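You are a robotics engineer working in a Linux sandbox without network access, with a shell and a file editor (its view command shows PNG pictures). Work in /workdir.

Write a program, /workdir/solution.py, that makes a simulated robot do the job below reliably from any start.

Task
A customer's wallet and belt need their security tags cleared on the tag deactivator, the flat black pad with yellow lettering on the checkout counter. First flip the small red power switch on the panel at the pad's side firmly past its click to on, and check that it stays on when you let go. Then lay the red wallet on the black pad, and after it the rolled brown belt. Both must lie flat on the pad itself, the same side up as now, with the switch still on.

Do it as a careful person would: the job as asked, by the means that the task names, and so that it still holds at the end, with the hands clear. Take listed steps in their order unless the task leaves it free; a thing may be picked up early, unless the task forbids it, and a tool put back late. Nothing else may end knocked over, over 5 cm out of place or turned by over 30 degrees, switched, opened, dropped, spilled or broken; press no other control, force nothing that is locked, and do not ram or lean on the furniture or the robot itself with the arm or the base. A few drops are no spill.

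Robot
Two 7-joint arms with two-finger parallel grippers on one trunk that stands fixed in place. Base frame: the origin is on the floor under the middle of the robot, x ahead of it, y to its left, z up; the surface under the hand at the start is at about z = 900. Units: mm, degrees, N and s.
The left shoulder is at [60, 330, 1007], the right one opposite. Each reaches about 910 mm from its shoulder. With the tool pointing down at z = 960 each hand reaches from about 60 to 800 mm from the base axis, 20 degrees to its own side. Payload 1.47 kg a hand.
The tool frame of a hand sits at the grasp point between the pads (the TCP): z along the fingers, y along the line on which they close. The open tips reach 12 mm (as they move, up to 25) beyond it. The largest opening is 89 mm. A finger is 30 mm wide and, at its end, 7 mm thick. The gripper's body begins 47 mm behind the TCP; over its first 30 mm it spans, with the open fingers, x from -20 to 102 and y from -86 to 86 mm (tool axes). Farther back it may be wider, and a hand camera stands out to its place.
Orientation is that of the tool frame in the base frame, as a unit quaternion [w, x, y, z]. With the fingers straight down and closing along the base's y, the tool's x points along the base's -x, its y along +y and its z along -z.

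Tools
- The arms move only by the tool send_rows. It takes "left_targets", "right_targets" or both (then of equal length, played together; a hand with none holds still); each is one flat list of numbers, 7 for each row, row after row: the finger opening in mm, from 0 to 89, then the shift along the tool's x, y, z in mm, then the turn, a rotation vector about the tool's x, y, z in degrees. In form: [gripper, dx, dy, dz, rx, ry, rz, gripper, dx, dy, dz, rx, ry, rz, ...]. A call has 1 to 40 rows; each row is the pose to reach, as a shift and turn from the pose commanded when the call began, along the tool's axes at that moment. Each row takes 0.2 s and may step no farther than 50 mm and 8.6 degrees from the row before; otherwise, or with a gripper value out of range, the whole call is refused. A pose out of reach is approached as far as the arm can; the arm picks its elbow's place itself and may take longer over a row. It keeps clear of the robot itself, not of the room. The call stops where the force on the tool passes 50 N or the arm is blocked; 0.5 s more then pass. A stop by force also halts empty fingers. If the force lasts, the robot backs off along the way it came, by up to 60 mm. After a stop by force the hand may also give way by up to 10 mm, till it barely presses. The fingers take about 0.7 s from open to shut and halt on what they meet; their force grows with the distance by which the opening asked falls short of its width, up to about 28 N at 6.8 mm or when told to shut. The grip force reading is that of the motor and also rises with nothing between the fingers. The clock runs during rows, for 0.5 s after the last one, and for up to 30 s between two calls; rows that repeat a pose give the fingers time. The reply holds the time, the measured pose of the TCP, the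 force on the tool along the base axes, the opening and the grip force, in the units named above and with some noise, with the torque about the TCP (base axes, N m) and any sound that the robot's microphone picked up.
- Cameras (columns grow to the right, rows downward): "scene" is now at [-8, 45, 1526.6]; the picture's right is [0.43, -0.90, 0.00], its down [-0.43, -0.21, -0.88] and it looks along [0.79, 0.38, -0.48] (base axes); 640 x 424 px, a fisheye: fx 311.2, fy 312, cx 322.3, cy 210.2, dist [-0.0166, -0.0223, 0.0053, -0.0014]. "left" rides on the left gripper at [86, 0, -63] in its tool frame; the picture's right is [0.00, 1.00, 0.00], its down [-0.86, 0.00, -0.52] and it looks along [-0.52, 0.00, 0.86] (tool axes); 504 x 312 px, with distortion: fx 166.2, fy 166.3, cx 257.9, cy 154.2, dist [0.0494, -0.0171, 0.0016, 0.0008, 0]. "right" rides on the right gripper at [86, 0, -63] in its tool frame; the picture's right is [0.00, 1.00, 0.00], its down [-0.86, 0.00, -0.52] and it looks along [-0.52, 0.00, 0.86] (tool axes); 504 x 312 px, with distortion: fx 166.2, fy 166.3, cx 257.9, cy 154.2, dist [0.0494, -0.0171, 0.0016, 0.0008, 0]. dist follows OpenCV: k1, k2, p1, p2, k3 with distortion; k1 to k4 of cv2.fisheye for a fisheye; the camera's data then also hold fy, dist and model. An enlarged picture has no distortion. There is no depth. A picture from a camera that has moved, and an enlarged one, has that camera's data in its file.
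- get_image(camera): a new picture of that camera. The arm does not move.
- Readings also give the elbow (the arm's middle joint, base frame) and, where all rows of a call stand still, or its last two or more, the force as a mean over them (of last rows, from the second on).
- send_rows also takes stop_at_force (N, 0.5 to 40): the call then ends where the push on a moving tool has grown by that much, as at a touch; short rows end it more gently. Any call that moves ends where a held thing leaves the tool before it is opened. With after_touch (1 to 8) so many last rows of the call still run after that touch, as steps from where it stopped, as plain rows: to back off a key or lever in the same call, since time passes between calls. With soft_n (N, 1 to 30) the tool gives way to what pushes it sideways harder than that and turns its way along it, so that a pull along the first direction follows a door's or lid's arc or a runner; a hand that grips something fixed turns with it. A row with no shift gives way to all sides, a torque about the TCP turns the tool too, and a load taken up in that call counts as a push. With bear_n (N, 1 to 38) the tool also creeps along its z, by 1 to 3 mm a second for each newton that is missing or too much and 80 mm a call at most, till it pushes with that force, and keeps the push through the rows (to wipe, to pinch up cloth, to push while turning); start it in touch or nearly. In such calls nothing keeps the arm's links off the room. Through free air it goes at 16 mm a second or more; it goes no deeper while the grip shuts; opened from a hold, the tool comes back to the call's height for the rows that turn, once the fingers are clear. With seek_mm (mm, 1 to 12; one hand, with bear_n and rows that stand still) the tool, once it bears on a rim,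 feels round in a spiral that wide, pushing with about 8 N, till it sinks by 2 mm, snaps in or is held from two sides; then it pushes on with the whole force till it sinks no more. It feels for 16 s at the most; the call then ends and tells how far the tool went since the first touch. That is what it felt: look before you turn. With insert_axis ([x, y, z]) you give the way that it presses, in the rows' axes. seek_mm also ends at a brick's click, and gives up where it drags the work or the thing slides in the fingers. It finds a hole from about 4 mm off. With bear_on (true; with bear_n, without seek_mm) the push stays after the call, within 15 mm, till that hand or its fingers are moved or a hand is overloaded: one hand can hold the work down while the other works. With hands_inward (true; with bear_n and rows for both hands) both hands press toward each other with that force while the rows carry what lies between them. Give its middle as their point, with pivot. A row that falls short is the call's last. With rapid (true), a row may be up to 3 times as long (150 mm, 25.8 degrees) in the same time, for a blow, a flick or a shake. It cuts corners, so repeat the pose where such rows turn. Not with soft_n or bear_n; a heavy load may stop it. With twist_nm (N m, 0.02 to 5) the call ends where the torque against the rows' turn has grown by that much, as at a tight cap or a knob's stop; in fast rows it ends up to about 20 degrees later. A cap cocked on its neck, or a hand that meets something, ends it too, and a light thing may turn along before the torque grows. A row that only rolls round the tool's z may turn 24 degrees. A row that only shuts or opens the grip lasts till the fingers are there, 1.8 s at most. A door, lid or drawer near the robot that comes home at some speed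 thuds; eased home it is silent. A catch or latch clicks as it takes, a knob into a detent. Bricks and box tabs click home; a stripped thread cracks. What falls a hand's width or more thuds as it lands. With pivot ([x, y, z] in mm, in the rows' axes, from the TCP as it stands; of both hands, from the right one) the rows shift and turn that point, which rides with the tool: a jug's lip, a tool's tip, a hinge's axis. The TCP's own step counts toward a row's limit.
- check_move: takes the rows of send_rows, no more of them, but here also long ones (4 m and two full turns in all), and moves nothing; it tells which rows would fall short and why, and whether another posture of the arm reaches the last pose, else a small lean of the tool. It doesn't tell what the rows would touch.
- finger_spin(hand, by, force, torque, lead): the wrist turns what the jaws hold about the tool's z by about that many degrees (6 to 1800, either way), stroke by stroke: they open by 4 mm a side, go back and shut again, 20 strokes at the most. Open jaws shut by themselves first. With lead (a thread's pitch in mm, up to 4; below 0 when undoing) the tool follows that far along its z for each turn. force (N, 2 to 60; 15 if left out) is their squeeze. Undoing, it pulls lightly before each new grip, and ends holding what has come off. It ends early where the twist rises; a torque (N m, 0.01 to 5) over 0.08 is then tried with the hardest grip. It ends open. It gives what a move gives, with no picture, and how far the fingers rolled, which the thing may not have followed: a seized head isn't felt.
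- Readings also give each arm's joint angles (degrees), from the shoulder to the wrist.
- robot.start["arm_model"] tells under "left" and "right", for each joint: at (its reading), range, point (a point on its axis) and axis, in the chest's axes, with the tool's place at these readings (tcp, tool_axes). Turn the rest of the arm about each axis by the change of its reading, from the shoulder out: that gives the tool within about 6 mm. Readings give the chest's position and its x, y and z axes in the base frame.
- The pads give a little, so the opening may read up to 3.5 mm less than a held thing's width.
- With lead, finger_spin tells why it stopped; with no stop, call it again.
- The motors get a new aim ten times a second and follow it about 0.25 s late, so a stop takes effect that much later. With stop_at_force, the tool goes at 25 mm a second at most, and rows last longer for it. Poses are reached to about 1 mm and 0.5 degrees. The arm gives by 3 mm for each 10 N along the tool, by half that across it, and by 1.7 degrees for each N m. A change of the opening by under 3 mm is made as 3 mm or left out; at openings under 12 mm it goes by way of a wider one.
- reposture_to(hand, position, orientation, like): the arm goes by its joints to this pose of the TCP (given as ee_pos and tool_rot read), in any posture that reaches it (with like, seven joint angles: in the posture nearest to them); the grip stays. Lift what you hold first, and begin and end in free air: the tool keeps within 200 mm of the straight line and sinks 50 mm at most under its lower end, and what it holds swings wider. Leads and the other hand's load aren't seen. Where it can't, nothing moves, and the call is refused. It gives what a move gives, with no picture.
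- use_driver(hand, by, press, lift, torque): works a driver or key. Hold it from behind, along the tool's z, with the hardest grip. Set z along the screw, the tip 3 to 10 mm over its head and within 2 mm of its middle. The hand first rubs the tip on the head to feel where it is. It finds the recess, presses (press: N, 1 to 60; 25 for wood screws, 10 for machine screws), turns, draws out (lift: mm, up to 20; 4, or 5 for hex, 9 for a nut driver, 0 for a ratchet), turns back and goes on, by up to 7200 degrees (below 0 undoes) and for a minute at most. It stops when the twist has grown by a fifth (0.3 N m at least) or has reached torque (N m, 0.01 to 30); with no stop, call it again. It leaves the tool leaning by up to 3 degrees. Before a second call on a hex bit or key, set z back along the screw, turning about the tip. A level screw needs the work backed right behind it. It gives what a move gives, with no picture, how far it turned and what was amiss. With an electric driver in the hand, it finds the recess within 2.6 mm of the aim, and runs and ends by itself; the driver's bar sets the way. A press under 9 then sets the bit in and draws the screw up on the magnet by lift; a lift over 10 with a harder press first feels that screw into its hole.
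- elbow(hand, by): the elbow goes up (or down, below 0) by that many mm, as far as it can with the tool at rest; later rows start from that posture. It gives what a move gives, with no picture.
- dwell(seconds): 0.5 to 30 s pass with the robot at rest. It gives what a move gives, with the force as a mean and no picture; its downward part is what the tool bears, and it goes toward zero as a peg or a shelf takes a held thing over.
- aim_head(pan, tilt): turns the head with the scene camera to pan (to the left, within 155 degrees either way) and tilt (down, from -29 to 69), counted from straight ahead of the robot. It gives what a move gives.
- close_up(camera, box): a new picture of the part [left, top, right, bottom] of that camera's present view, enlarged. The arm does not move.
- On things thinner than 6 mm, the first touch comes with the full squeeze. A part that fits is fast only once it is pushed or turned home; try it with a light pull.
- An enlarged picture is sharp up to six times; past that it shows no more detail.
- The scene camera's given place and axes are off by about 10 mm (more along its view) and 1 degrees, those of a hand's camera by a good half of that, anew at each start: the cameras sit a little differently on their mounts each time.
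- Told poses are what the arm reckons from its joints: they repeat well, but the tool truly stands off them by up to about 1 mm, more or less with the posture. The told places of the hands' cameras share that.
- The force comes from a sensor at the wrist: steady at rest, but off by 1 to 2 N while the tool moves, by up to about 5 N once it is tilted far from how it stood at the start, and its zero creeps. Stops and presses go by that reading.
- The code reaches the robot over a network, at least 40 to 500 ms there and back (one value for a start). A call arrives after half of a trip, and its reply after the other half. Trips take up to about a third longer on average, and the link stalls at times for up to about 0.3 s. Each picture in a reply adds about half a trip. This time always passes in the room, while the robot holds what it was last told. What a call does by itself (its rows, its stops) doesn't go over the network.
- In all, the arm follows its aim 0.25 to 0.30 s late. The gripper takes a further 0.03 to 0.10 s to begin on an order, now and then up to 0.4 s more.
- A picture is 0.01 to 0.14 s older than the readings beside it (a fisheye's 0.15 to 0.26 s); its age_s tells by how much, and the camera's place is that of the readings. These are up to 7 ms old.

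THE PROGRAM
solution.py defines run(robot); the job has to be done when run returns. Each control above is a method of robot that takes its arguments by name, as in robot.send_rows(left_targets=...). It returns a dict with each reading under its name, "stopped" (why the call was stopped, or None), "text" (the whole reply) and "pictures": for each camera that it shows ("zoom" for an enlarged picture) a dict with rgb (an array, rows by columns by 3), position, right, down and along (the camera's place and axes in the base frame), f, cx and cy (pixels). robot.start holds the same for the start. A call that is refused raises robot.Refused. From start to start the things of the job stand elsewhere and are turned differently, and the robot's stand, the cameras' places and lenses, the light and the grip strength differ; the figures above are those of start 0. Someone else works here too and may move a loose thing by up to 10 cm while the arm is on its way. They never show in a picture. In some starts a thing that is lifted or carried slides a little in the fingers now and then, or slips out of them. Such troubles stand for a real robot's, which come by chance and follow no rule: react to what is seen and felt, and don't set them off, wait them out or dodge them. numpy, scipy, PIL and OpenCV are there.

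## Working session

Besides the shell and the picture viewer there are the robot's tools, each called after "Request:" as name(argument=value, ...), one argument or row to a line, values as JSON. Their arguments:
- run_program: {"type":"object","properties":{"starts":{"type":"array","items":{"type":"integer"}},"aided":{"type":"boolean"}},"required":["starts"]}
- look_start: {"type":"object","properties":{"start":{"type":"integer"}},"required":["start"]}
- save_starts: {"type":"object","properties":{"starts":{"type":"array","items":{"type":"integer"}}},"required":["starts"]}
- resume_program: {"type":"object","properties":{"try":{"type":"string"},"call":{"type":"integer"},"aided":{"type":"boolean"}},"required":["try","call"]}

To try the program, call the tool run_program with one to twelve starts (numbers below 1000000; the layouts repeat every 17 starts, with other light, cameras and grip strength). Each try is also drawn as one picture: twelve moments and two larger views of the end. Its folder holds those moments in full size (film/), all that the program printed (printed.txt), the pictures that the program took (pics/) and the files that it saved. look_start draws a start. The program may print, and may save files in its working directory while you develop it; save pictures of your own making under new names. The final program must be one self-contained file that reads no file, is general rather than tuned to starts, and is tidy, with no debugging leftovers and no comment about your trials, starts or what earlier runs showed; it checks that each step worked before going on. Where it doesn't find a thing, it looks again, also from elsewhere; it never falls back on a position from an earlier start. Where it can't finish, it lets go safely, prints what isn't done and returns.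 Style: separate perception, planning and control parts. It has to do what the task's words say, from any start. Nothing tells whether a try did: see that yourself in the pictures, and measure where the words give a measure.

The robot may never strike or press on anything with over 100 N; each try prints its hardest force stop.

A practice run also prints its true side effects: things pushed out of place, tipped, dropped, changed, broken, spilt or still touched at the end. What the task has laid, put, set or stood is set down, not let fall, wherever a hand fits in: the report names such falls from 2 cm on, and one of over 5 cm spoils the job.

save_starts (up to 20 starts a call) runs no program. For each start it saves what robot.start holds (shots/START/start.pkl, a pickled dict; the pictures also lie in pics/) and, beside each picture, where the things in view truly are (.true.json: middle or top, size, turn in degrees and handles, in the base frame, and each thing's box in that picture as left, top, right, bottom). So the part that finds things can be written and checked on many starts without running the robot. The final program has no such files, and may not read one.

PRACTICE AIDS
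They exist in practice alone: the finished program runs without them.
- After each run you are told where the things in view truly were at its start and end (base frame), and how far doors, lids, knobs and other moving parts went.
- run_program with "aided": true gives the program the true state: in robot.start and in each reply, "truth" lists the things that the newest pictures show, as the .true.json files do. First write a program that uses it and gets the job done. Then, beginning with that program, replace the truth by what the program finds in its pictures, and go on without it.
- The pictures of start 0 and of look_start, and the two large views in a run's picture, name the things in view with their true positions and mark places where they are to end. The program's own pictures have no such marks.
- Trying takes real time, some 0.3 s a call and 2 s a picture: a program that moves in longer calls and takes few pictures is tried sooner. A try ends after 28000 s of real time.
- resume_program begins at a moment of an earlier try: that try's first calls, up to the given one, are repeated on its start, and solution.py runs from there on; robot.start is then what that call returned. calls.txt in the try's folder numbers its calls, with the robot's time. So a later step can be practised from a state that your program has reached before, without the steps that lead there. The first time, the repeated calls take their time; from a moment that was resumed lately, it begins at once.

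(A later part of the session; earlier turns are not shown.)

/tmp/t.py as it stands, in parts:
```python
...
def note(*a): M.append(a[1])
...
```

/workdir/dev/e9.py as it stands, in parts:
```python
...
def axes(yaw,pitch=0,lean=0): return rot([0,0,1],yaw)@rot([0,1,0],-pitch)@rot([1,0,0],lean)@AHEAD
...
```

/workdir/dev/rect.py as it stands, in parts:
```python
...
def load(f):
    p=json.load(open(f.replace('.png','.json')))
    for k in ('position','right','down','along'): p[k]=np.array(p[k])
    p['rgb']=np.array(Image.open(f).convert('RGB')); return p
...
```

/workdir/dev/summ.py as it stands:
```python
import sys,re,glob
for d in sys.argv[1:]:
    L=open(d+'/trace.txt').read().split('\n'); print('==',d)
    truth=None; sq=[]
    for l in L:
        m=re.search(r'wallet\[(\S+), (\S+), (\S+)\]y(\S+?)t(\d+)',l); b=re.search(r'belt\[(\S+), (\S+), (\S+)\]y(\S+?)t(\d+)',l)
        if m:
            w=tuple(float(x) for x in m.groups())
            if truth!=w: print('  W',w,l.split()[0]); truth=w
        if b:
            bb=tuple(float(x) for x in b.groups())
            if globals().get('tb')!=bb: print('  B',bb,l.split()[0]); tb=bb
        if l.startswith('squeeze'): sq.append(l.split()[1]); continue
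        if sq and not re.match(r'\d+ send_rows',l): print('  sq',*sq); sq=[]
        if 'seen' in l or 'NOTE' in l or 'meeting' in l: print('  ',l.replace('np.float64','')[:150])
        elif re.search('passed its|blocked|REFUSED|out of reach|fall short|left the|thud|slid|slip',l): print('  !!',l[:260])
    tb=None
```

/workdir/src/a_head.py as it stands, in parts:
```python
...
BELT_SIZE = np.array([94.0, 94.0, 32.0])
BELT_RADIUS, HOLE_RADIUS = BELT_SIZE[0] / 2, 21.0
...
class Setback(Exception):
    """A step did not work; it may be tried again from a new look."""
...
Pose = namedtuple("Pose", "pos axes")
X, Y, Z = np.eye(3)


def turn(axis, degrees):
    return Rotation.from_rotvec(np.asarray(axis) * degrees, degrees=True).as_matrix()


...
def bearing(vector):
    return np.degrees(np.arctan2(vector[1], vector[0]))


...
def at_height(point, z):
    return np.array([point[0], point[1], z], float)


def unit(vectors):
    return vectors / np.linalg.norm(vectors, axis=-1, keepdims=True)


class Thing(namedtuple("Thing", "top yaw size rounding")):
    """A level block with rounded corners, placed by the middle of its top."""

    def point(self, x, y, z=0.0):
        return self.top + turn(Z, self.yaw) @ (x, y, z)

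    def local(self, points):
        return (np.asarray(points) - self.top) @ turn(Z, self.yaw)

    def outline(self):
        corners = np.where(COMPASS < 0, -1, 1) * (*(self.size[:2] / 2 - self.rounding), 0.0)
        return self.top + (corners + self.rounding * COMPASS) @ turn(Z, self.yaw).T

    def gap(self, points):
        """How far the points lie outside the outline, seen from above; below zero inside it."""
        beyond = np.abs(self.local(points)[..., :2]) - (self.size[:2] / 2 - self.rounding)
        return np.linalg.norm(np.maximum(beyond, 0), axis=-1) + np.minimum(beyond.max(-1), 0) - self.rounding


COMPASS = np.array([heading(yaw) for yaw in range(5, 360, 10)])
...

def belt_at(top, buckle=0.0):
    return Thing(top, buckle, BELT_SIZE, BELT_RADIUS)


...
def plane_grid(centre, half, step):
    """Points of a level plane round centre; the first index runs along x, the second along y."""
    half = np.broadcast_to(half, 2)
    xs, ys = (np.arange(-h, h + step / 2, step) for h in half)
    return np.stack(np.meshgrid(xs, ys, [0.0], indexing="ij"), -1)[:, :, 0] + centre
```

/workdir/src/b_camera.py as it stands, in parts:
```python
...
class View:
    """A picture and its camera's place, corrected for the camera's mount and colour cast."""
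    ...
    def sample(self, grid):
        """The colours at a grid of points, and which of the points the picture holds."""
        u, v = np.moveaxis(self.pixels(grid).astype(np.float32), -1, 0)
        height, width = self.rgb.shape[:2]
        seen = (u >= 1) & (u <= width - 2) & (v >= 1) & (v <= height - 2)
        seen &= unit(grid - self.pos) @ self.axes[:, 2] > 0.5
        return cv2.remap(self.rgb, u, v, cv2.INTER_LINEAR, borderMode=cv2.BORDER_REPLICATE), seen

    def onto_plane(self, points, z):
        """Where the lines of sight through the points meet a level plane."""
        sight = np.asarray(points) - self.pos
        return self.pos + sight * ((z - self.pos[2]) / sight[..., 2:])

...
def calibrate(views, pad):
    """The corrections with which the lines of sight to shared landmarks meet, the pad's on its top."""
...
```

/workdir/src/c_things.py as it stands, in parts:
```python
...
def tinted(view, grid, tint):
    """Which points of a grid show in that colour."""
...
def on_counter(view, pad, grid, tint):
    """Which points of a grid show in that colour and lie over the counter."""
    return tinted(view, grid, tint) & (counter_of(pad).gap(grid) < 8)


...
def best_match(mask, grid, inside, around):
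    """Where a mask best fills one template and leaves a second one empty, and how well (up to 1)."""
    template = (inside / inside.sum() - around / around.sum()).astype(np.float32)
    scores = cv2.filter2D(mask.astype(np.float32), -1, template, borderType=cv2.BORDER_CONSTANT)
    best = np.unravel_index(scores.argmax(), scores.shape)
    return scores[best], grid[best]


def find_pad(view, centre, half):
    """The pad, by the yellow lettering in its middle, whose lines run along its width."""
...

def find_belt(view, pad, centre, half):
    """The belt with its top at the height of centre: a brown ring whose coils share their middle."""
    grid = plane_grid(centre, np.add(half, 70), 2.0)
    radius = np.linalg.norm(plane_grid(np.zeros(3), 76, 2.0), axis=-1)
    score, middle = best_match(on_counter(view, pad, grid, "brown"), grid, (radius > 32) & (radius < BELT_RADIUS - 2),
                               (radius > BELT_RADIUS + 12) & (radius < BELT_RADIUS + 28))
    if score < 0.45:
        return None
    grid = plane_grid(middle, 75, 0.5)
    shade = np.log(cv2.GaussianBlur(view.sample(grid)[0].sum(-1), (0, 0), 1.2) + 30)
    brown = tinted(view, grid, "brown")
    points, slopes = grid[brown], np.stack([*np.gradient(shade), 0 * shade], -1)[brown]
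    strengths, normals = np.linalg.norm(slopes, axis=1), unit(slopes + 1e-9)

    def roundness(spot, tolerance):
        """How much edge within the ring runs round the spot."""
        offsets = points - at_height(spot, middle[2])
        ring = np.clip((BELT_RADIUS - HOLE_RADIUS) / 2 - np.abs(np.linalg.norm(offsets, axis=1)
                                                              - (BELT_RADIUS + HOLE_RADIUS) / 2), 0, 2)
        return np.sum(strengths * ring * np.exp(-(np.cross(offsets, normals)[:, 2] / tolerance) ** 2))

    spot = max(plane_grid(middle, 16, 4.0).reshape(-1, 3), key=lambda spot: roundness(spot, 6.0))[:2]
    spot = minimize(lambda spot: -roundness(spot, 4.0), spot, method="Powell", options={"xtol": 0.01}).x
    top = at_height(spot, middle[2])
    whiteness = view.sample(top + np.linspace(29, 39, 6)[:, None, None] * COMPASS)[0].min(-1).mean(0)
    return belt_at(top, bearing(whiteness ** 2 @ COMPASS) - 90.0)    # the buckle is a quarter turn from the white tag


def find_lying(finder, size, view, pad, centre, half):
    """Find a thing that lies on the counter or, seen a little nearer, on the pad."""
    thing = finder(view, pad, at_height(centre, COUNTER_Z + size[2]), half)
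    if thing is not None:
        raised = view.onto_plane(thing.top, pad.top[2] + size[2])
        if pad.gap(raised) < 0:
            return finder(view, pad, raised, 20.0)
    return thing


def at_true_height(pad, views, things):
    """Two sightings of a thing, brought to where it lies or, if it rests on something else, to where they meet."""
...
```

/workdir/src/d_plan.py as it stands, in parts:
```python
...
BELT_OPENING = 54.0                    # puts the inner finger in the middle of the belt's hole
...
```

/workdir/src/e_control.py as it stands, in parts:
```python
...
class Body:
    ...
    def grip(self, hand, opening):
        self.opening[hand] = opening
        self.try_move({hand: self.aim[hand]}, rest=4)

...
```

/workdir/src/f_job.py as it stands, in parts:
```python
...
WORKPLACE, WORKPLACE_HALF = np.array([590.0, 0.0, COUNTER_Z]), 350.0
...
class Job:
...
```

View /workdir/runs/026_start70/film.png

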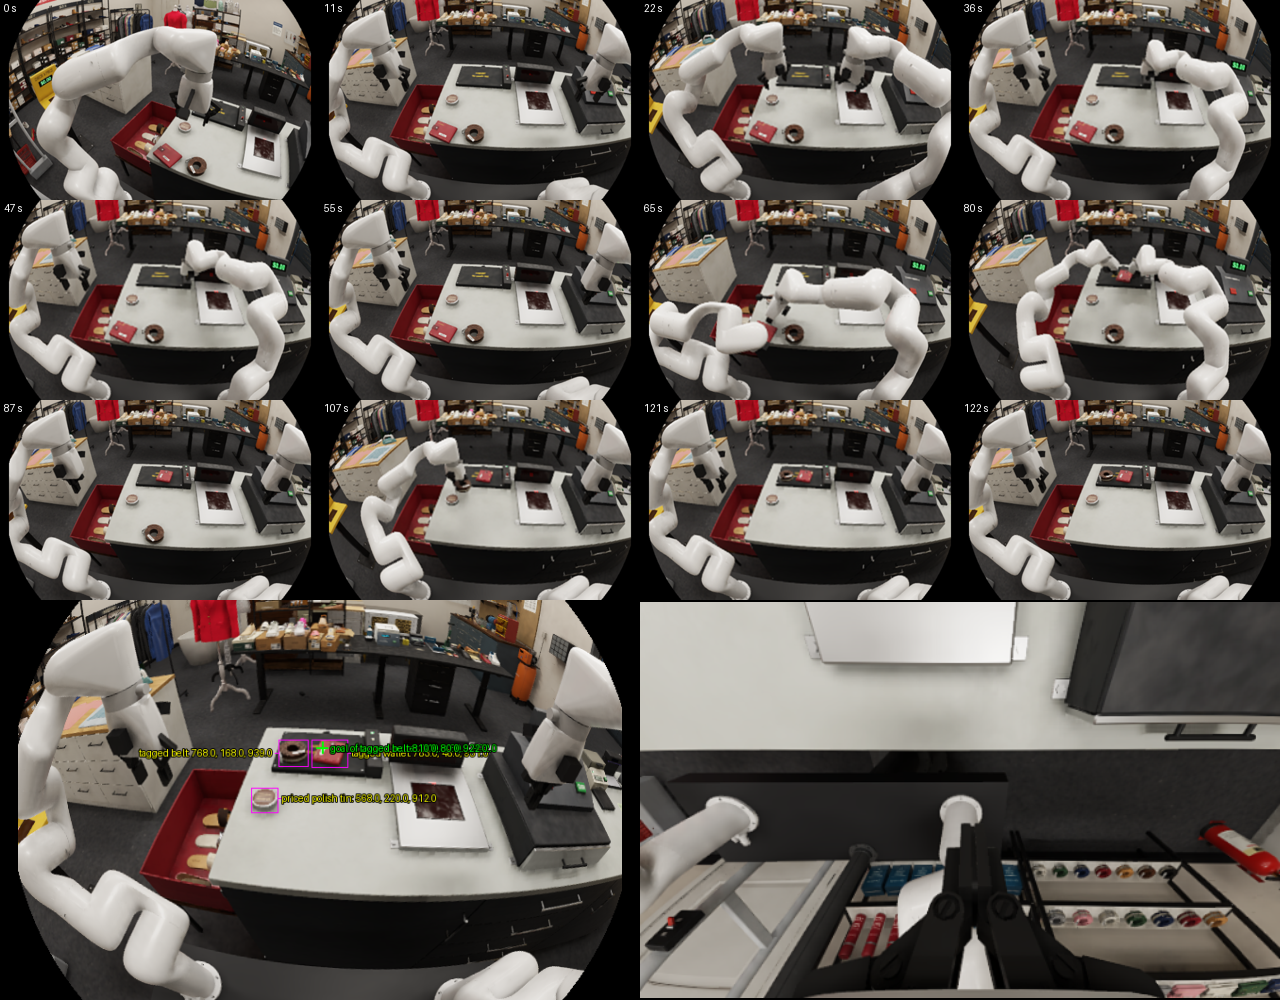

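```bash
cd /workdir && cat > dev/drop.py <<'EOF'


# ---- development: let a carried thing go at an awkward place ----
_carry = Job.carry
_state = dict(done=False)
def _dropping(self, holds, steps, is_held):
    kind = 'belt' if isinstance(holds[0], WallGrip) else 'wallet'
    if _state['done'] or len(holds) < 4:
        return _carry(self, holds, steps, is_held)
    truth = {t['name']: t for t in self.body.robot.start['truth']}
    key = tuple(int(v) for v in truth['tagged wallet']['centre'][:2]) if 'tagged wallet' in truth else None
    what, where, dx, dy = CASES.get(key, CASES[None])
    if what != kind:
        return _carry(self, holds, steps, is_held)
    _state['done'] = True
    end = holds[3]
    if where == 'edge':
        x, y, _ = self.pad.local(end.top)
        spot = at_height(self.pad.point(-105 + dx, y + dy), end.top[2])
    else:
        spot = at_height(np.add(truth[where]['centre'][:2], (dx, dy)), end.top[2])
    note('NOTE drop', what, where, dx, dy)
    route = [holds[0], holds[1], holds[2], end._replace(top=spot)] if where == 'edge' else [holds[0], holds[1], holds[2]._replace(top=spot)]
    _carry(self, route, steps[:len(route) - 1], is_held)
    if kind == 'belt':
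        self.body.grip('left', BELT_OPENING)
    raise Setback('practice drop')
Job.carry = _dropping
EOF
python - <<'EOF'
import json
for s in range(17):
    d={t['name']:t for t in json.load(open(f'/workdir/shots/{s}/pics/000_scene.true.json'))['things']}
    print(s, d['tagged wallet']['centre'][:2], d['tagged wallet']['yaw'], d['tagged belt']['centre'][:2], d['tag deactivator pad']['top'][:2], d.get('priced polish tin',{}).get('centre'))
EOF
```

```text
0 [494.0, 107.0] 52.0 [461.0, -39.0] [760.0, 80.0] [550.0, 245.0, 912.0]
1 [419.0, 215.0] -1.0 [406.0, -25.0] [760.0, 80.0] None
2 [356.0, 222.0] 73.0 [354.0, 69.0] [810.0, 80.0] [568.0, 220.0, 912.0]
3 [521.0, 3.0] 115.0 [338.0, -71.0] [760.0, 80.0] [550.0, 150.0, 912.0]
4 [393.0, 166.0] -124.0 [586.0, -107.0] [760.0, 30.0] [550.0, 104.0, 912.0]
5 [313.0, 148.0] -100.0 [560.0, 56.0] [760.0, 30.0] [550.0, 206.0, 912.0]
6 [535.0, -24.0] 90.0 [374.0, -33.0] [760.0, 30.0] [550.0, 119.0, 912.0]
7 [465.0, -70.0] 133.0 [313.0, -63.0] [760.0, 30.0] [513.0, 170.0, 912.0]
8 [410.0, 224.0] 15.0 [453.0, 33.0] [760.0, 130.0] [550.0, 224.0, 912.0]
9 [548.0, -57.0] -117.0 [352.0, -120.0] [760.0, 30.0] [550.0, 95.0, 912.0]
10 [388.0, -45.0] -38.0 [564.0, -45.0] [760.0, -20.0] [490.0, 120.0, 912.0]
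11 [363.0, 104.0] 134.0 [618.0, -97.0] [810.0, 80.0] None
12 [409.0, 227.0] -79.0 [580.0, 14.0] [760.0, 80.0] [587.0, 220.0, 912.0]
13 [504.0, -53.0] -7.0 [366.0, 124.0] [760.0, -20.0] [502.0, 120.0, 912.0]
14 [427.0, 107.0] -5.0 [380.0, -161.0] [810.0, 30.0] [600.0, 135.0, 912.0]
15 [377.0, 176.0] 62.0 [543.0, -90.0] [810.0, 30.0] [522.0, 170.0, 912.0]
16 [333.0, 122.0] -141.0 [518.0, 17.0] [760.0, 30.0] [550.0, 210.0, 912.0]
```

```bash
cd /workdir && python - <<'EOF'
s=open('dev/drop.py').read()
s=s.replace("""    key = tuple(int(v) for v in truth['tagged wallet']['centre'][:2]) if 'tagged wallet' in truth else None
    what, where, dx, dy = CASES.get(key, CASES[None])
""","""    key = int(np.argmin(np.linalg.norm(np.array(_LAY) - truth['tagged wallet']['centre'][:2], axis=1)))
    what, where, dx, dy = CASES[key]
""")
s+='''_LAY = [(494,107),(419,215),(356,222),(521,3),(393,166),(313,148),(535,-24),(465,-70),(410,224),(548,-57),(388,-45),(363,104),(409,227),(504,-53),(427,107),(377,176),(333,122)]
TIN = 'priced polish tin'
CASES = {0: ('belt', 'edge', -10, 0), 1: ('belt', 'edge', -30, 0), 3: ('belt', TIN, 5, -10), 4: ('belt', TIN, 0, -48),
         6: ('belt', TIN, 48, 0), 7: ('wallet', 'edge', -12, 0), 8: ('wallet', 'edge', -35, 0), 9: ('wallet', TIN, 0, -55),
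         14: ('belt', 'edge', -5, 0), 11: ('wallet', 'edge', -8, 0), 10: ('belt', TIN, -48, 0), 13: ('wallet', TIN, 10, -10),
         2: ('belt', 'edge', 8, 0), 5: ('wallet', 'edge', 10, 0), 12: ('wallet', TIN, -60, -20), 15: ('wallet', 'tagged belt', 0, 55), 16: ('wallet', 'tagged belt', 0, 10)}
'''
open('dev/drop.py','w').write(s)
open('dev/build_drop.sh','w').write('cd /workdir && cat src/*.py dev/spy.py dev/drop.py > solution.py && python -m py_compile solution.py\n')
EOF
sh dev/build_drop.sh; python -c "print([(s,s%17) for s in (85,86,88,89,91)])"
```

```text
[(85, 0), (86, 1), (88, 3), (89, 4), (91, 6)]
```

Request:
run_program(
  starts=[85,86,88,89,91],
  aided=true,
)

```text
start 85: the program ran to its end; ended at 306 s after 206 calls; force stops 0; side effects: none; picture: runs/027_start85/film.png
truly, at the start (base frame, mm): tag deactivator power switch middle [704.0, -95.0, 964.0], turned to -25.0 degrees (shut -25.0, open 25.0); tagged wallet middle [494.0, 107.0, 909.0], turned 52.0 degrees; tag deactivator pad top [760.0, 80.0, 922.0], turned -90.0 degrees; tagged belt middle [461.0, -39.0, 917.0], turned 164.0 degrees; priced polish tin middle [550.0, 245.0, 912.0], turned -90.0 degrees
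truly, at the end (base frame, mm): tag deactivator power switch middle [716.0, -95.0, 964.0], turned to 25.0 degrees (shut -25.0, open 25.0); tagged wallet middle [735.0, 50.0, 931.0], turned -9.0 degrees; tag deactivator pad top [760.0, 80.0, 922.0], turned -90.0 degrees; tagged belt middle [718.0, 166.0, 939.0], turned 176.0 degrees; cash register clear key middle [517.0, -610.0, 1057.0], slid to -0.0 (shut 0.0, open 5.0); priced polish tin middle [550.0, 245.0, 912.0], turned -90.0 degrees; cash register drawer middle [424.0, -700.0, 931.0], slid to 0.0 (shut 0.0, open 260.0)
truly, parts that move: tag deactivator power switch turns from -25 (shut) to 25 (open) degrees: -25 at the start, -25 to 25 on the way, 25 at the end; cash register clear key slides from 0 (shut) to 5 (open) mm: -0 at the start, -0 to -0 on the way, -0 at the end; cash register drawer slides from 0 (shut) to 260 (open) mm: 0 at the start, 0 to 0 on the way, 0 at the end
Setback: practice drop
Setback: the finger did not go into the belt's hole
Setback: it does not stay in one place
Setback: the finger did not go into the belt's hole
Setback: the finger did not go into the belt's hole
Setback: the finger did not go into the belt's hole
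Done: the switch is on, wallet and belt lie on the pad.

start 86: the program ran to its end; ended at 264 s after 171 calls; force stops 0; side effects: none; picture: runs/027_start86/film.png
truly, at the start (base frame, mm): tag deactivator power switch middle [704.0, -95.0, 964.0], turned to -25.0 degrees (shut -25.0, open 25.0); tagged wallet middle [419.0, 215.0, 909.0], turned -1.0 degrees; tag deactivator pad top [760.0, 80.0, 922.0], turned -90.0 degrees; tagged belt middle [406.0, -25.0, 917.0], turned 123.0 degrees
truly, at the end (base frame, mm): tag deactivator power switch middle [716.0, -95.0, 964.0], turned to 25.0 degrees (shut -25.0, open 25.0); tagged wallet middle [735.0, 47.0, 931.0], turned -10.0 degrees; tag deactivator pad top [760.0, 80.0, 922.0], turned -90.0 degrees; tagged belt middle [714.0, 165.0, 939.0], turned 128.0 degrees; cash register clear key middle [517.0, -610.0, 1057.0], slid to -0.0 (shut 0.0, open 5.0); priced polish tin middle [528.0, 160.0, 912.0], turned -90.0 degrees
truly, parts that move: tag deactivator power switch turns from -25 (shut) to 25 (open) degrees: -25 at the start, -25 to 25 on the way, 25 at the end; cash register clear key slides from 0 (shut) to 5 (open) mm: -0 at the start, -0 to -0 on the way, -0 at the end; cash register drawer slides from 0 (shut) to 260 (open) mm: 0 at the start, 0 to 0 on the way, 0 at the end
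Setback: practice drop
Setback: it is not held
Setback: it does not stay in one place
Setback: the fingers did not take the belt's wall
Done: the switch is on, wallet and belt lie on the pad.

start 88: the program ran to its end; ended at 189 s after 111 calls; force stops 0; side effects: none; picture: runs/027_start88/film.png
truly, at the start (base frame, mm): tagged wallet middle [521.0, 3.0, 909.0], turned 115.0 degrees; tag deactivator pad top [760.0, 80.0, 922.0], turned -90.0 degrees; tagged belt middle [338.0, -71.0, 917.0], turned -21.0 degrees; priced polish tin middle [550.0, 150.0, 912.0], turned -90.0 degrees
truly, at the end (base frame, mm): tag deactivator power switch middle [716.0, -95.0, 964.0], turned to 25.0 degrees (shut -25.0, open 25.0); tagged wallet middle [725.0, 36.0, 931.0], turned 80.0 degrees; tag deactivator pad top [760.0, 80.0, 922.0], turned -90.0 degrees; tagged belt middle [719.0, 168.0, 939.0], turned 6.0 degrees; cash register clear key middle [517.0, -610.0, 1057.0], slid to -0.0 (shut 0.0, open 5.0); priced polish tin middle [548.0, 150.0, 912.0], turned -90.0 degrees; cash register drawer middle [424.0, -700.0, 931.0], slid to 0.0 (shut 0.0, open 260.0)
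truly, parts that move: cash register clear key slides from 0 (shut) to 5 (open) mm: -0 at the start, -0 to -0 on the way, -0 at the end; cash register drawer slides from 0 (shut) to 260 (open) mm: 0 at the start, 0 to 0 on the way, 0 at the end; tag deactivator power switch turns from -25 (shut) to 25 (open) degrees: -25 at the start, -25 to 25 on the way, 25 at the end
Setback: it has been moved
Setback: practice drop
Done: the switch is on, wallet and belt lie on the pad.

start 89: the program ran to its end; ended at 271 s after 138 calls; force stops 0; side effects: none; picture: runs/027_start89/film.png
truly, at the start (base frame, mm): tag deactivator power switch middle [704.0, -145.0, 964.0], turned to -25.0 degrees (shut -25.0, open 25.0); tagged wallet middle [393.0, 166.0, 909.0], turned -124.0 degrees; tag deactivator pad top [760.0, 30.0, 922.0], turned -90.0 degrees; tagged belt middle [586.0, -107.0, 917.0], turned -50.0 degrees; priced polish tin middle [550.0, 104.0, 912.0], turned -90.0 degrees
truly, at the end (base frame, mm): tag deactivator power switch middle [716.0, -145.0, 964.0], turned to 25.0 degrees (shut -25.0, open 25.0); tagged wallet middle [734.0, -3.0, 931.0], turned 171.0 degrees; tag deactivator pad top [760.0, 30.0, 922.0], turned -90.0 degrees; tagged belt middle [720.0, 118.0, 939.0], turned 7.0 degrees; cash register clear key middle [517.0, -660.0, 1057.0], slid to -0.0 (shut 0.0, open 5.0); priced polish tin middle [547.0, 109.0, 912.0], turned -91.0 degrees
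truly, parts that move: tag deactivator power switch turns from -25 (shut) to 25 (open) degrees: -25 at the start, -25 to 25 on the way, 25 at the end; cash register clear key slides from 0 (shut) to 5 (open) mm: -0 at the start, -0 to -0 on the way, -0 at the end
Setback: practice drop
Setback: the finger did not go into the belt's hole
Setback: the finger did not go into the belt's hole
Done: the switch is on, wallet and belt lie on the pad.

start 91: the program ran to its end; ended at 164 s after 106 calls; force stops 0; side effects: none; picture: runs/027_start91/film.png
truly, at the start (base frame, mm): tagged wallet middle [535.0, -23.0, 909.0], turned 90.0 degrees; tag deactivator pad top [760.0, 30.0, 922.0], turned -90.0 degrees; tagged belt middle [374.0, -33.0, 917.0], turned 4.0 degrees; priced polish tin middle [550.0, 119.0, 912.0], turned -90.0 degrees
truly, at the end (base frame, mm): tag deactivator power switch middle [716.0, -145.0, 964.0], turned to 25.0 degrees (shut -25.0, open 25.0); tagged wallet middle [726.0, -15.0, 931.0], turned 80.0 degrees; tag deactivator pad top [760.0, 30.0, 922.0], turned -90.0 degrees; tagged belt middle [719.0, 116.0, 939.0], turned 12.0 degrees; cash register clear key middle [517.0, -660.0, 1057.0], slid to -0.0 (shut 0.0, open 5.0); priced polish tin middle [550.0, 119.0, 912.0], turned -90.0 degrees
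truly, parts that move: cash register clear key slides from 0 (shut) to 5 (open) mm: -0 at the start, -0 to -0 on the way, -0 at the end; tag deactivator power switch turns from -25 (shut) to 25 (open) degrees: -25 at the start, -25 to 25 on the way, 25 at the end
Setback: it has been moved
Setback: it is not held
Done: the switch is on, wallet and belt lie on the pad.
```

```bash
cd /workdir && for s in 85 86 89; do python dev/summ.py runs/027_start$s | sed -n '1p;/drop/,$p' | cut -c1-150 | grep -v "^   NOTE route"; done
```

```text
== runs/027_start85
   NOTE drop belt edge -10 0
  B (635.0, 165.0, 934.0, -170.0, 25.0) 76
  B (634.0, 165.0, 933.0, -169.0, 24.0) 83
   meeting 7.0
   seen [631.5, 162.7, 932.0] -82.5
  B (631.0, 165.0, 932.0, -167.0, 23.0) 87
   meeting 8.0
   seen [631.5, 162.2, 940.0] -73.3
  B (629.0, 164.0, 932.0, -170.0, 22.0) 95
   meeting 12.0
   seen [625.6, 155.8, 944.0] -264.1
   meeting 5.0
   seen [626.4, 161.8, 932.0] 22.9
  B (627.0, 165.0, 931.0, -169.0, 21.0) 110
   meeting 9.0
   seen [613.4, 153.2, 941.0] 53.1
   meeting 14.0
   seen [626.2, 149.1, 946.0] 83.9
   meeting 11.0
   seen [624.6, 157.5, 943.0] 74.5
   meeting 0.0
   seen [617.6, 148.6, 932.0] 82.2
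   meeting 12.0
   seen [623.6, 158.5, 944.0] 80.3
   meeting 12.0
   seen [625.8, 155.4, 944.0] 87.3
   meeting 12.0
   seen [628.0, 147.9, 944.0] -109.7
   meeting 7.0
   seen [622.3, 156.3, 932.0] 36.2
   meeting 6.0
   seen [616.9, 155.5, 932.0] -261.2
  B (610.0, 154.0, 928.0, -168.0, 16.0) 180
   meeting 10.0
   seen [601.8, 144.3, 942.0] 47.3
   meeting 10.0
   seen [607.5, 151.7, 942.0] 45.4
  B (718.0, 166.0, 939.0, 176.0, 0.0) 205
== runs/027_start86
   NOTE drop belt edge -30 0
  B (631.0, 165.0, 933.0, 155.0, 23.0) 74
   meeting 0.0
   seen [621.2, 170.5, 932.0] -23.8
  B (629.0, 163.0, 932.0, 151.0, 21.0) 83
  B (624.0, 166.0, 931.0, 159.0, 20.0) 85
   meeting 14.0
   seen [615.3, 158.4, 946.0] 46.2
   meeting 17.0
   seen [615.1, 166.3, 949.0] 23.8
  B (629.0, 158.0, 932.0, 168.0, 21.0) 100
   meeting 0.0
   seen [616.9, 158.2, 932.0] 6.7
  B (624.0, 156.0, 931.0, 162.0, 19.0) 109
  B (623.0, 156.0, 931.0, 163.0, 19.0) 111
   meeting 17.0
   seen [616.7, 156.7, 949.0] 30.6
   meeting 12.0
   seen [613.7, 146.6, 944.0] 52.0
   meeting 9.0
   seen [616.9, 145.5, 941.0] 86.4
   meeting 15.0
   seen [614.7, 158.0, 947.0] 55.2
   meeting 17.0
   seen [614.9, 157.9, 949.0] 47.2
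  B (621.0, 159.0, 930.0, 171.0, 19.0) 145
   meeting 21.0
   seen [618.7, 161.5, 953.0] -252.3
   meeting 18.0
   seen [613.4, 163.2, 950.0] 89.5
  B (714.0, 165.0, 939.0, 128.0, 0.0) 170
== runs/027_start89
   NOTE drop belt priced polish tin 0 -48
  B (556.0, 55.0, 934.0, -18.0, 25.0) 74
   meeting 9.0
   seen [558.1, 53.4, 941.0] -183.9
   meeting 11.0
   seen [558.7, 53.9, 943.0] -180.6
   meeting 3.0
   seen [556.8, 58.0, 932.0] -177.1
   meeting 6.0
   seen [560.3, 59.2, 932.0] -172.5
  B (568.0, 54.0, 932.0, -9.0, 23.0) 112
   meeting 14.0
   seen [574.8, 51.1, 946.0] -173.5
   meeting 18.0
   seen [570.0, 47.0, 950.0] -177.4
  B (720.0, 118.0, 939.0, 7.0, 0.0) 137
```

```bash
cd /workdir && cat > dev/leanview.py <<'EOF'
import sys,pickle,numpy as np,cv2
ims=[]
for d,ns in [a.split(':') for a in sys.argv[1:]]:
    L=pickle.load(open(d+'/log.pkl','rb'))
    lo,hi=map(int,ns.split('-'))
    for e in L:
        if lo<=e['n']<=hi and e['camera']=='left':
            ims.append(e['pic']['rgb'][:220,90:420]); print(e['n'],end=' ')
while len(ims)%4: ims.append(ims[0]*0)
m=np.vstack([np.hstack(ims[i:i+4]) for i in range(0,len(ims),4)])
cv2.imwrite('/tmp/m.png',m[:,:,::-1])
EOF
python dev/leanview.py runs/027_start85:80-86 runs/027_start85:115-126 runs/027_start86:76-82 runs/027_start89:76-82
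```

```text
81 83 85 120 122 124 126 79 81 79 81 
```

View /tmp/m.png

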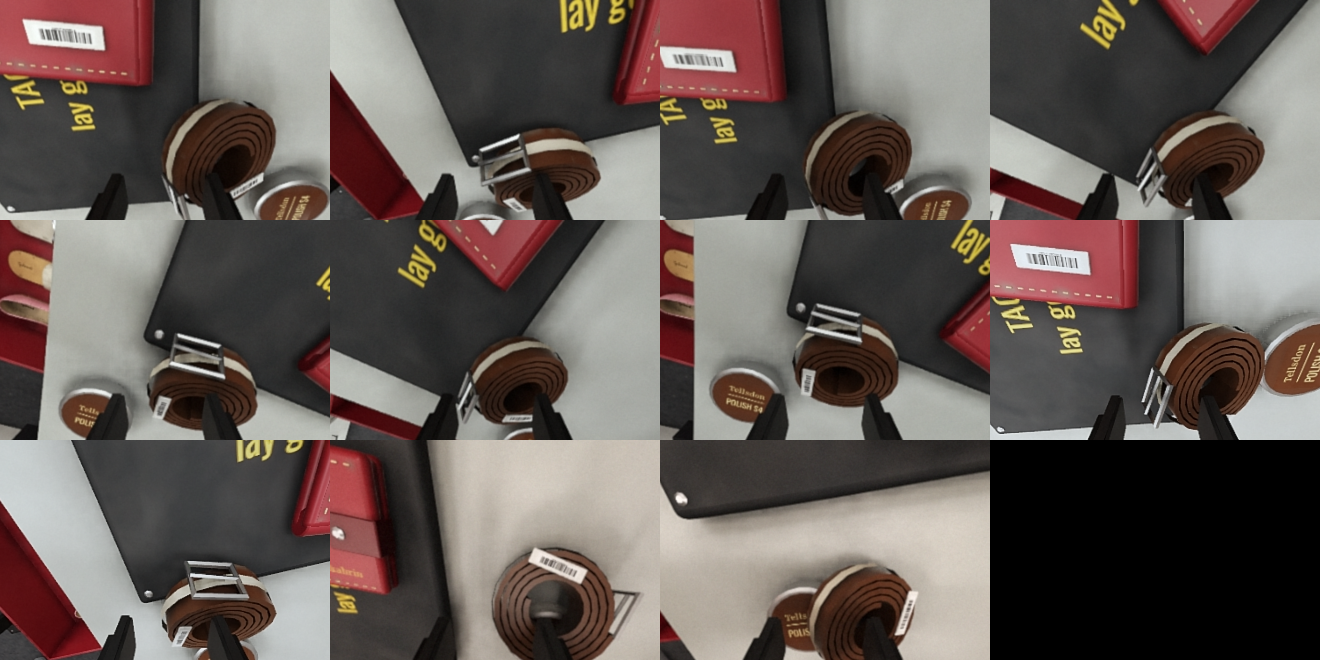

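```bash
cd /workdir && cp -r src src_old_ctx3 && python - <<'EOF'
s=open('src/a_head.py').read()
s=s.replace('''class Thing(namedtuple("Thing", "top yaw size rounding")):
    """A level block with rounded corners, placed by the middle of its top."""
''','''class Thing(namedtuple("Thing", "top yaw size rounding lean", defaults=(LEVEL,))):
    """A block with rounded corners, placed by the middle of its top; only a grip on it heeds its lean."""
''')
s=s.replace('''X, Y, Z = np.eye(3)
''','''X, Y, Z = np.eye(3)
LEVEL = np.zeros(3)    # a lean is a rotation vector
''')
s=s.replace('''def turn(axis, degrees):''','''def turn(axis, degrees=1.0):''')
s=s.replace('''def belt_at(top, buckle=0.0):
    return Thing(top, buckle, BELT_SIZE, BELT_RADIUS)''','''def belt_at(top, buckle=0.0, lean=LEVEL):
    return Thing(top, buckle, BELT_SIZE, BELT_RADIUS, lean)''')
open('src/a_head.py','w').write(s)
s=open('src/c_things.py').read()
a=s.index('def find_belt('); b=s.index('def find_lying(')
s=s[:a]+'''def find_belt(view, pad, centre, half):
    """The belt, lying level with its top at the height of centre: a brown ring whose coils share their middle."""
    grid = plane_grid(centre, np.add(half, 70), 2.0)
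    radius = np.linalg.norm(plane_grid(np.zeros(3), 76, 2.0), axis=-1)
    score, middle = best_match(on_counter(view, pad, grid, "brown"), grid, (radius > 32) & (radius < BELT_RADIUS - 2),
                               (radius > BELT_RADIUS + 12) & (radius < BELT_RADIUS + 28))
    return fit_belt(view, middle, LEVEL)[1] if score > 0.45 else None


def fit_belt(view, middle, lean):
    """How much edge runs round within the ring of a belt near middle that leans so, and that belt."""
    flat = plane_grid(np.zeros(3), 75, 0.5)
    grid = middle + flat @ turn(lean).T
    shade = np.log(cv2.GaussianBlur(view.sample(grid)[0].sum(-1), (0, 0), 1.2) + 30)
    brown = tinted(view, grid, "brown")[::2, ::2]
    points, slopes = flat[::2, ::2, :2][brown], np.stack(np.gradient(shade), -1)[::2, ::2][brown]
    strengths, normals = np.linalg.norm(slopes, axis=1), unit(slopes + 1e-9)

    def roundness(spot, tolerance):
        x, y = (points - spot).T
        ring = np.clip(np.minimum(np.hypot(x, y) - HOLE_RADIUS, BELT_RADIUS - np.hypot(x, y)), 0, 2)
        return np.sum(strengths * ring * np.exp(-((x * normals[:, 1] - y * normals[:, 0]) / tolerance) ** 2))

    spot = max(product(np.arange(-25.0, 26.0, 5.0), repeat=2), key=lambda spot: roundness(spot, 6.0))
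    best = minimize(lambda spot: -roundness(spot, 4.0), spot, method="Powell", options={"xtol": 0.01})
    top = middle + turn(lean) @ (*best.x, 0.0)
    whiteness = view.sample(top + np.linspace(29, 39, 6)[:, None, None] * COMPASS @ turn(lean).T)[0].min(-1).mean(0)
    buckle = bearing(whiteness ** 2 @ COMPASS) - 90.0                # it is a quarter turn from the white tag
    return -best.fun, belt_at(top, buckle, lean)


'''+s[b:]
open('src/c_things.py','w').write(s)
EOF
cat > dev/t_lean.py <<'EOF'
import sys,pickle,glob,time
src=''.join(open(f).read() for f in sorted(glob.glob('/workdir/src/*.py')))
exec(src)
def note(*a): pass
def load(d):
    L=pickle.load(open(d+'/log.pkl','rb'))
    views=[View(e['camera'],e['pic']) for e in L]
    first=[i for i,e in enumerate(L) if e['zoom']][0]
    pad=find_pad(views[first],WORKPLACE,500.)
    cor=calibrate(views[first:first+9],pad)
    pad=find_pad(View('scene',L[first]['pic'],cor['scene']),pad.top,200.)
    return L,cor,pad,first+9
def pairs(d):
    L,cor,pad,k=load(d)
    i=k
    while i<len(L)-1:
        if L[i]['camera']=='left' and L[i+1]['camera']=='left' and L[i-1]['camera']!='right' :
            t=[t for t in (L[i+1]['truth'] or []) if t['name']=='tagged belt']
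            if t: yield pad,[View('left',L[j]['pic'],cor['left']) for j in (i,i+1)],t[0],L[i]['n']
            i+=2
        else: i+=1
if __name__=='__main__':
  for d in sys.argv[1:]:
    print(d)
    for pad,views,t,n in pairs(d):
        c=np.array(t['centre']); top=at_height(c,932)
        belts=[find_belt(v,pad,top,110.) for v in views]
        if None in belts: print(n,'none'); continue
        t0=time.time(); res=[]
        for lean in [LEVEL,*22*COMPASS[::3]]:
            z=932+BELT_RADIUS*np.sin(np.radians(np.linalg.norm(lean)))-2*lean.any()
            f=[fit_belt(v,v.onto_plane(b.top,z),lean) for v,b in zip(views,belts)]
            res.append((f[0][0]+f[1][0],f,lean))
        r0=res[0][0]; best=max(res[1:],key=lambda r:r[0]); lean=best[2]
        use=best if best[0]>r0 else res[0]
        one,other=at_true_height(pad,views,[f[1] for f in use[1]])
        roll = np.radians(bearing(views[1].axes[:, 0]) - bearing(views[0].axes[:, 0]))
        p=(one.top + other.top + np.cross(Z, other.top - one.top) / np.tan(roll / 2)) / 2
        cen=p-16*turn(use[2])@Z
        print(n,'tilt',t['tilt'],'ratio %.2f'%(best[0]/r0),'r0 %.0f'%r0,'dir %.0f'%bearing(lean),'err',np.round(cen-c),'%.1fs'%(time.time()-t0))
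EOF
python dev/t_lean.py runs/026_* runs/027_*
```

```text
runs/026_start70
58 tilt 0 ratio 0.61 r0 440 dir 65 err [-0.  1. -1.] 0.8s
runs/026_start71
58 tilt 0 ratio 0.52 r0 730 dir 65 err [-1.  1. -1.] 0.7s
runs/026_start73
58 tilt 0 ratio 0.51 r0 542 dir 5 err [-1.  1. -1.] 0.8s
runs/027_start85
60 tilt 0 ratio 0.52 r0 603 dir 5 err [ 0.  0. -1.] 0.7s
81 tilt 24 ratio 2.13 r0 165 dir -85 err [ 1. -2.  1.] 0.8s
85 tilt 23 ratio 2.24 r0 197 dir -85 err [ 3. -1.  3.] 0.8s
100 tilt 22 ratio 2.45 r0 167 dir -85 err [1. 1. 0.] 0.8s
104 tilt 22 ratio 2.09 r0 223 dir -85 err [1. 0. 0.] 0.8s
108 tilt 21 ratio 2.16 r0 218 dir -85 err [ 1. -1.  1.] 0.8s
120 tilt 21 ratio 2.34 r0 174 dir -85 err [ 1. -0.  1.] 0.8s
124 tilt 21 ratio 2.01 r0 223 dir -85 err [-0.  0. -1.] 0.9s
139 tilt 21 ratio 2.34 r0 158 dir -85 err [ 1. -1.  1.] 0.8s
143 tilt 21 ratio 1.87 r0 244 dir -85 err [ 0.  0. -1.] 0.8s
147 tilt 21 ratio 1.82 r0 239 dir -85 err [1. 1. 0.] 0.8s
162 tilt 21 ratio 2.33 r0 164 dir -85 err [ 0. -0.  0.] 0.8s
166 tilt 21 ratio 1.95 r0 236 dir -85 err [-1.  0. -1.] 0.9s
170 tilt 21 ratio 2.02 r0 224 dir -85 err [ 0. -0.  0.] 0.9s
185 tilt 16 ratio 1.49 r0 283 dir -85 err [-2.  3. -3.] 0.8s
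189 tilt 16 ratio 1.42 r0 336 dir -85 err [1. 1. 0.] 0.8s
runs/027_start86
58 tilt 0 ratio 0.48 r0 827 dir 125 err [ 0. -1. -1.] 0.8s
79 tilt 23 ratio 2.36 r0 247 dir -85 err [ 0.  1. -2.] 0.9s
83 tilt 20 ratio 1.91 r0 358 dir -85 err [ 1. -3. -1.] 0.9s
87 tilt 20 ratio 1.75 r0 387 dir -85 err [ 0.  1. -1.] 0.9s
105 tilt 21 ratio 2.29 r0 240 dir -85 err [ 0.  1. -1.] 0.9s
109 tilt 19 ratio 1.91 r0 353 dir -85 err [ 1.  1. -2.] 0.9s
113 tilt 19 ratio 1.71 r0 405 dir -85 err [ 1.  1. -2.] 0.9s
125 tilt 19 ratio 1.99 r0 265 dir -85 err [ 2.  1. -1.] 1.0s
129 tilt 19 ratio 1.72 r0 384 dir -85 err [ 2.  1. -1.] 1.0s
133 tilt 19 ratio 1.77 r0 395 dir -85 err [ 2.  1. -1.] 1.0s
150 tilt 19 ratio 1.84 r0 268 dir -85 err [3. 3. 1.] 0.9s
154 tilt 19 ratio 1.50 r0 433 dir -85 err [ 1.  1. -1.] 1.0s
runs/027_start88
70 tilt 0 ratio 0.46 r0 679 dir 65 err [-0.  2. -1.] 0.7s
90 tilt 0 ratio 0.58 r0 526 dir 35 err [-2.  1. -2.] 0.9s
94 tilt 0 ratio 0.61 r0 697 dir 65 err [-0.  1. -1.] 0.9s
runs/027_start89
59 tilt 0 ratio 0.53 r0 578 dir 125 err [-0. -0. -1.] 0.8s
79 tilt 25 ratio 1.69 r0 296 dir 5 err [-1. -1. -2.] 0.9s
83 tilt 25 ratio 1.53 r0 347 dir 5 err [-1. -0. -3.] 0.9s
98 tilt 25 ratio 1.78 r0 245 dir 5 err [ 1. -1. -2.] 0.9s
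102 tilt 25 ratio 1.62 r0 284 dir 5 err [ 1. -1. -2.] 0.9s
117 tilt 23 ratio 1.64 r0 311 dir 5 err [-1.  0. -2.] 0.9s
121 tilt 23 ratio 1.35 r0 381 dir 5 err [-0.  1. -3.] 0.9s
runs/027_start91
58 tilt 0 ratio 0.46 r0 608 dir 35 err [-0.  0. -1.] 0.8s
70 tilt 0 ratio 0.46 r0 788 dir 65 err [-2.  1. -1.] 0.7s
89 tilt 0 ratio 0.47 r0 737 dir 35 err [-2.  1. -1.] 0.7s
```

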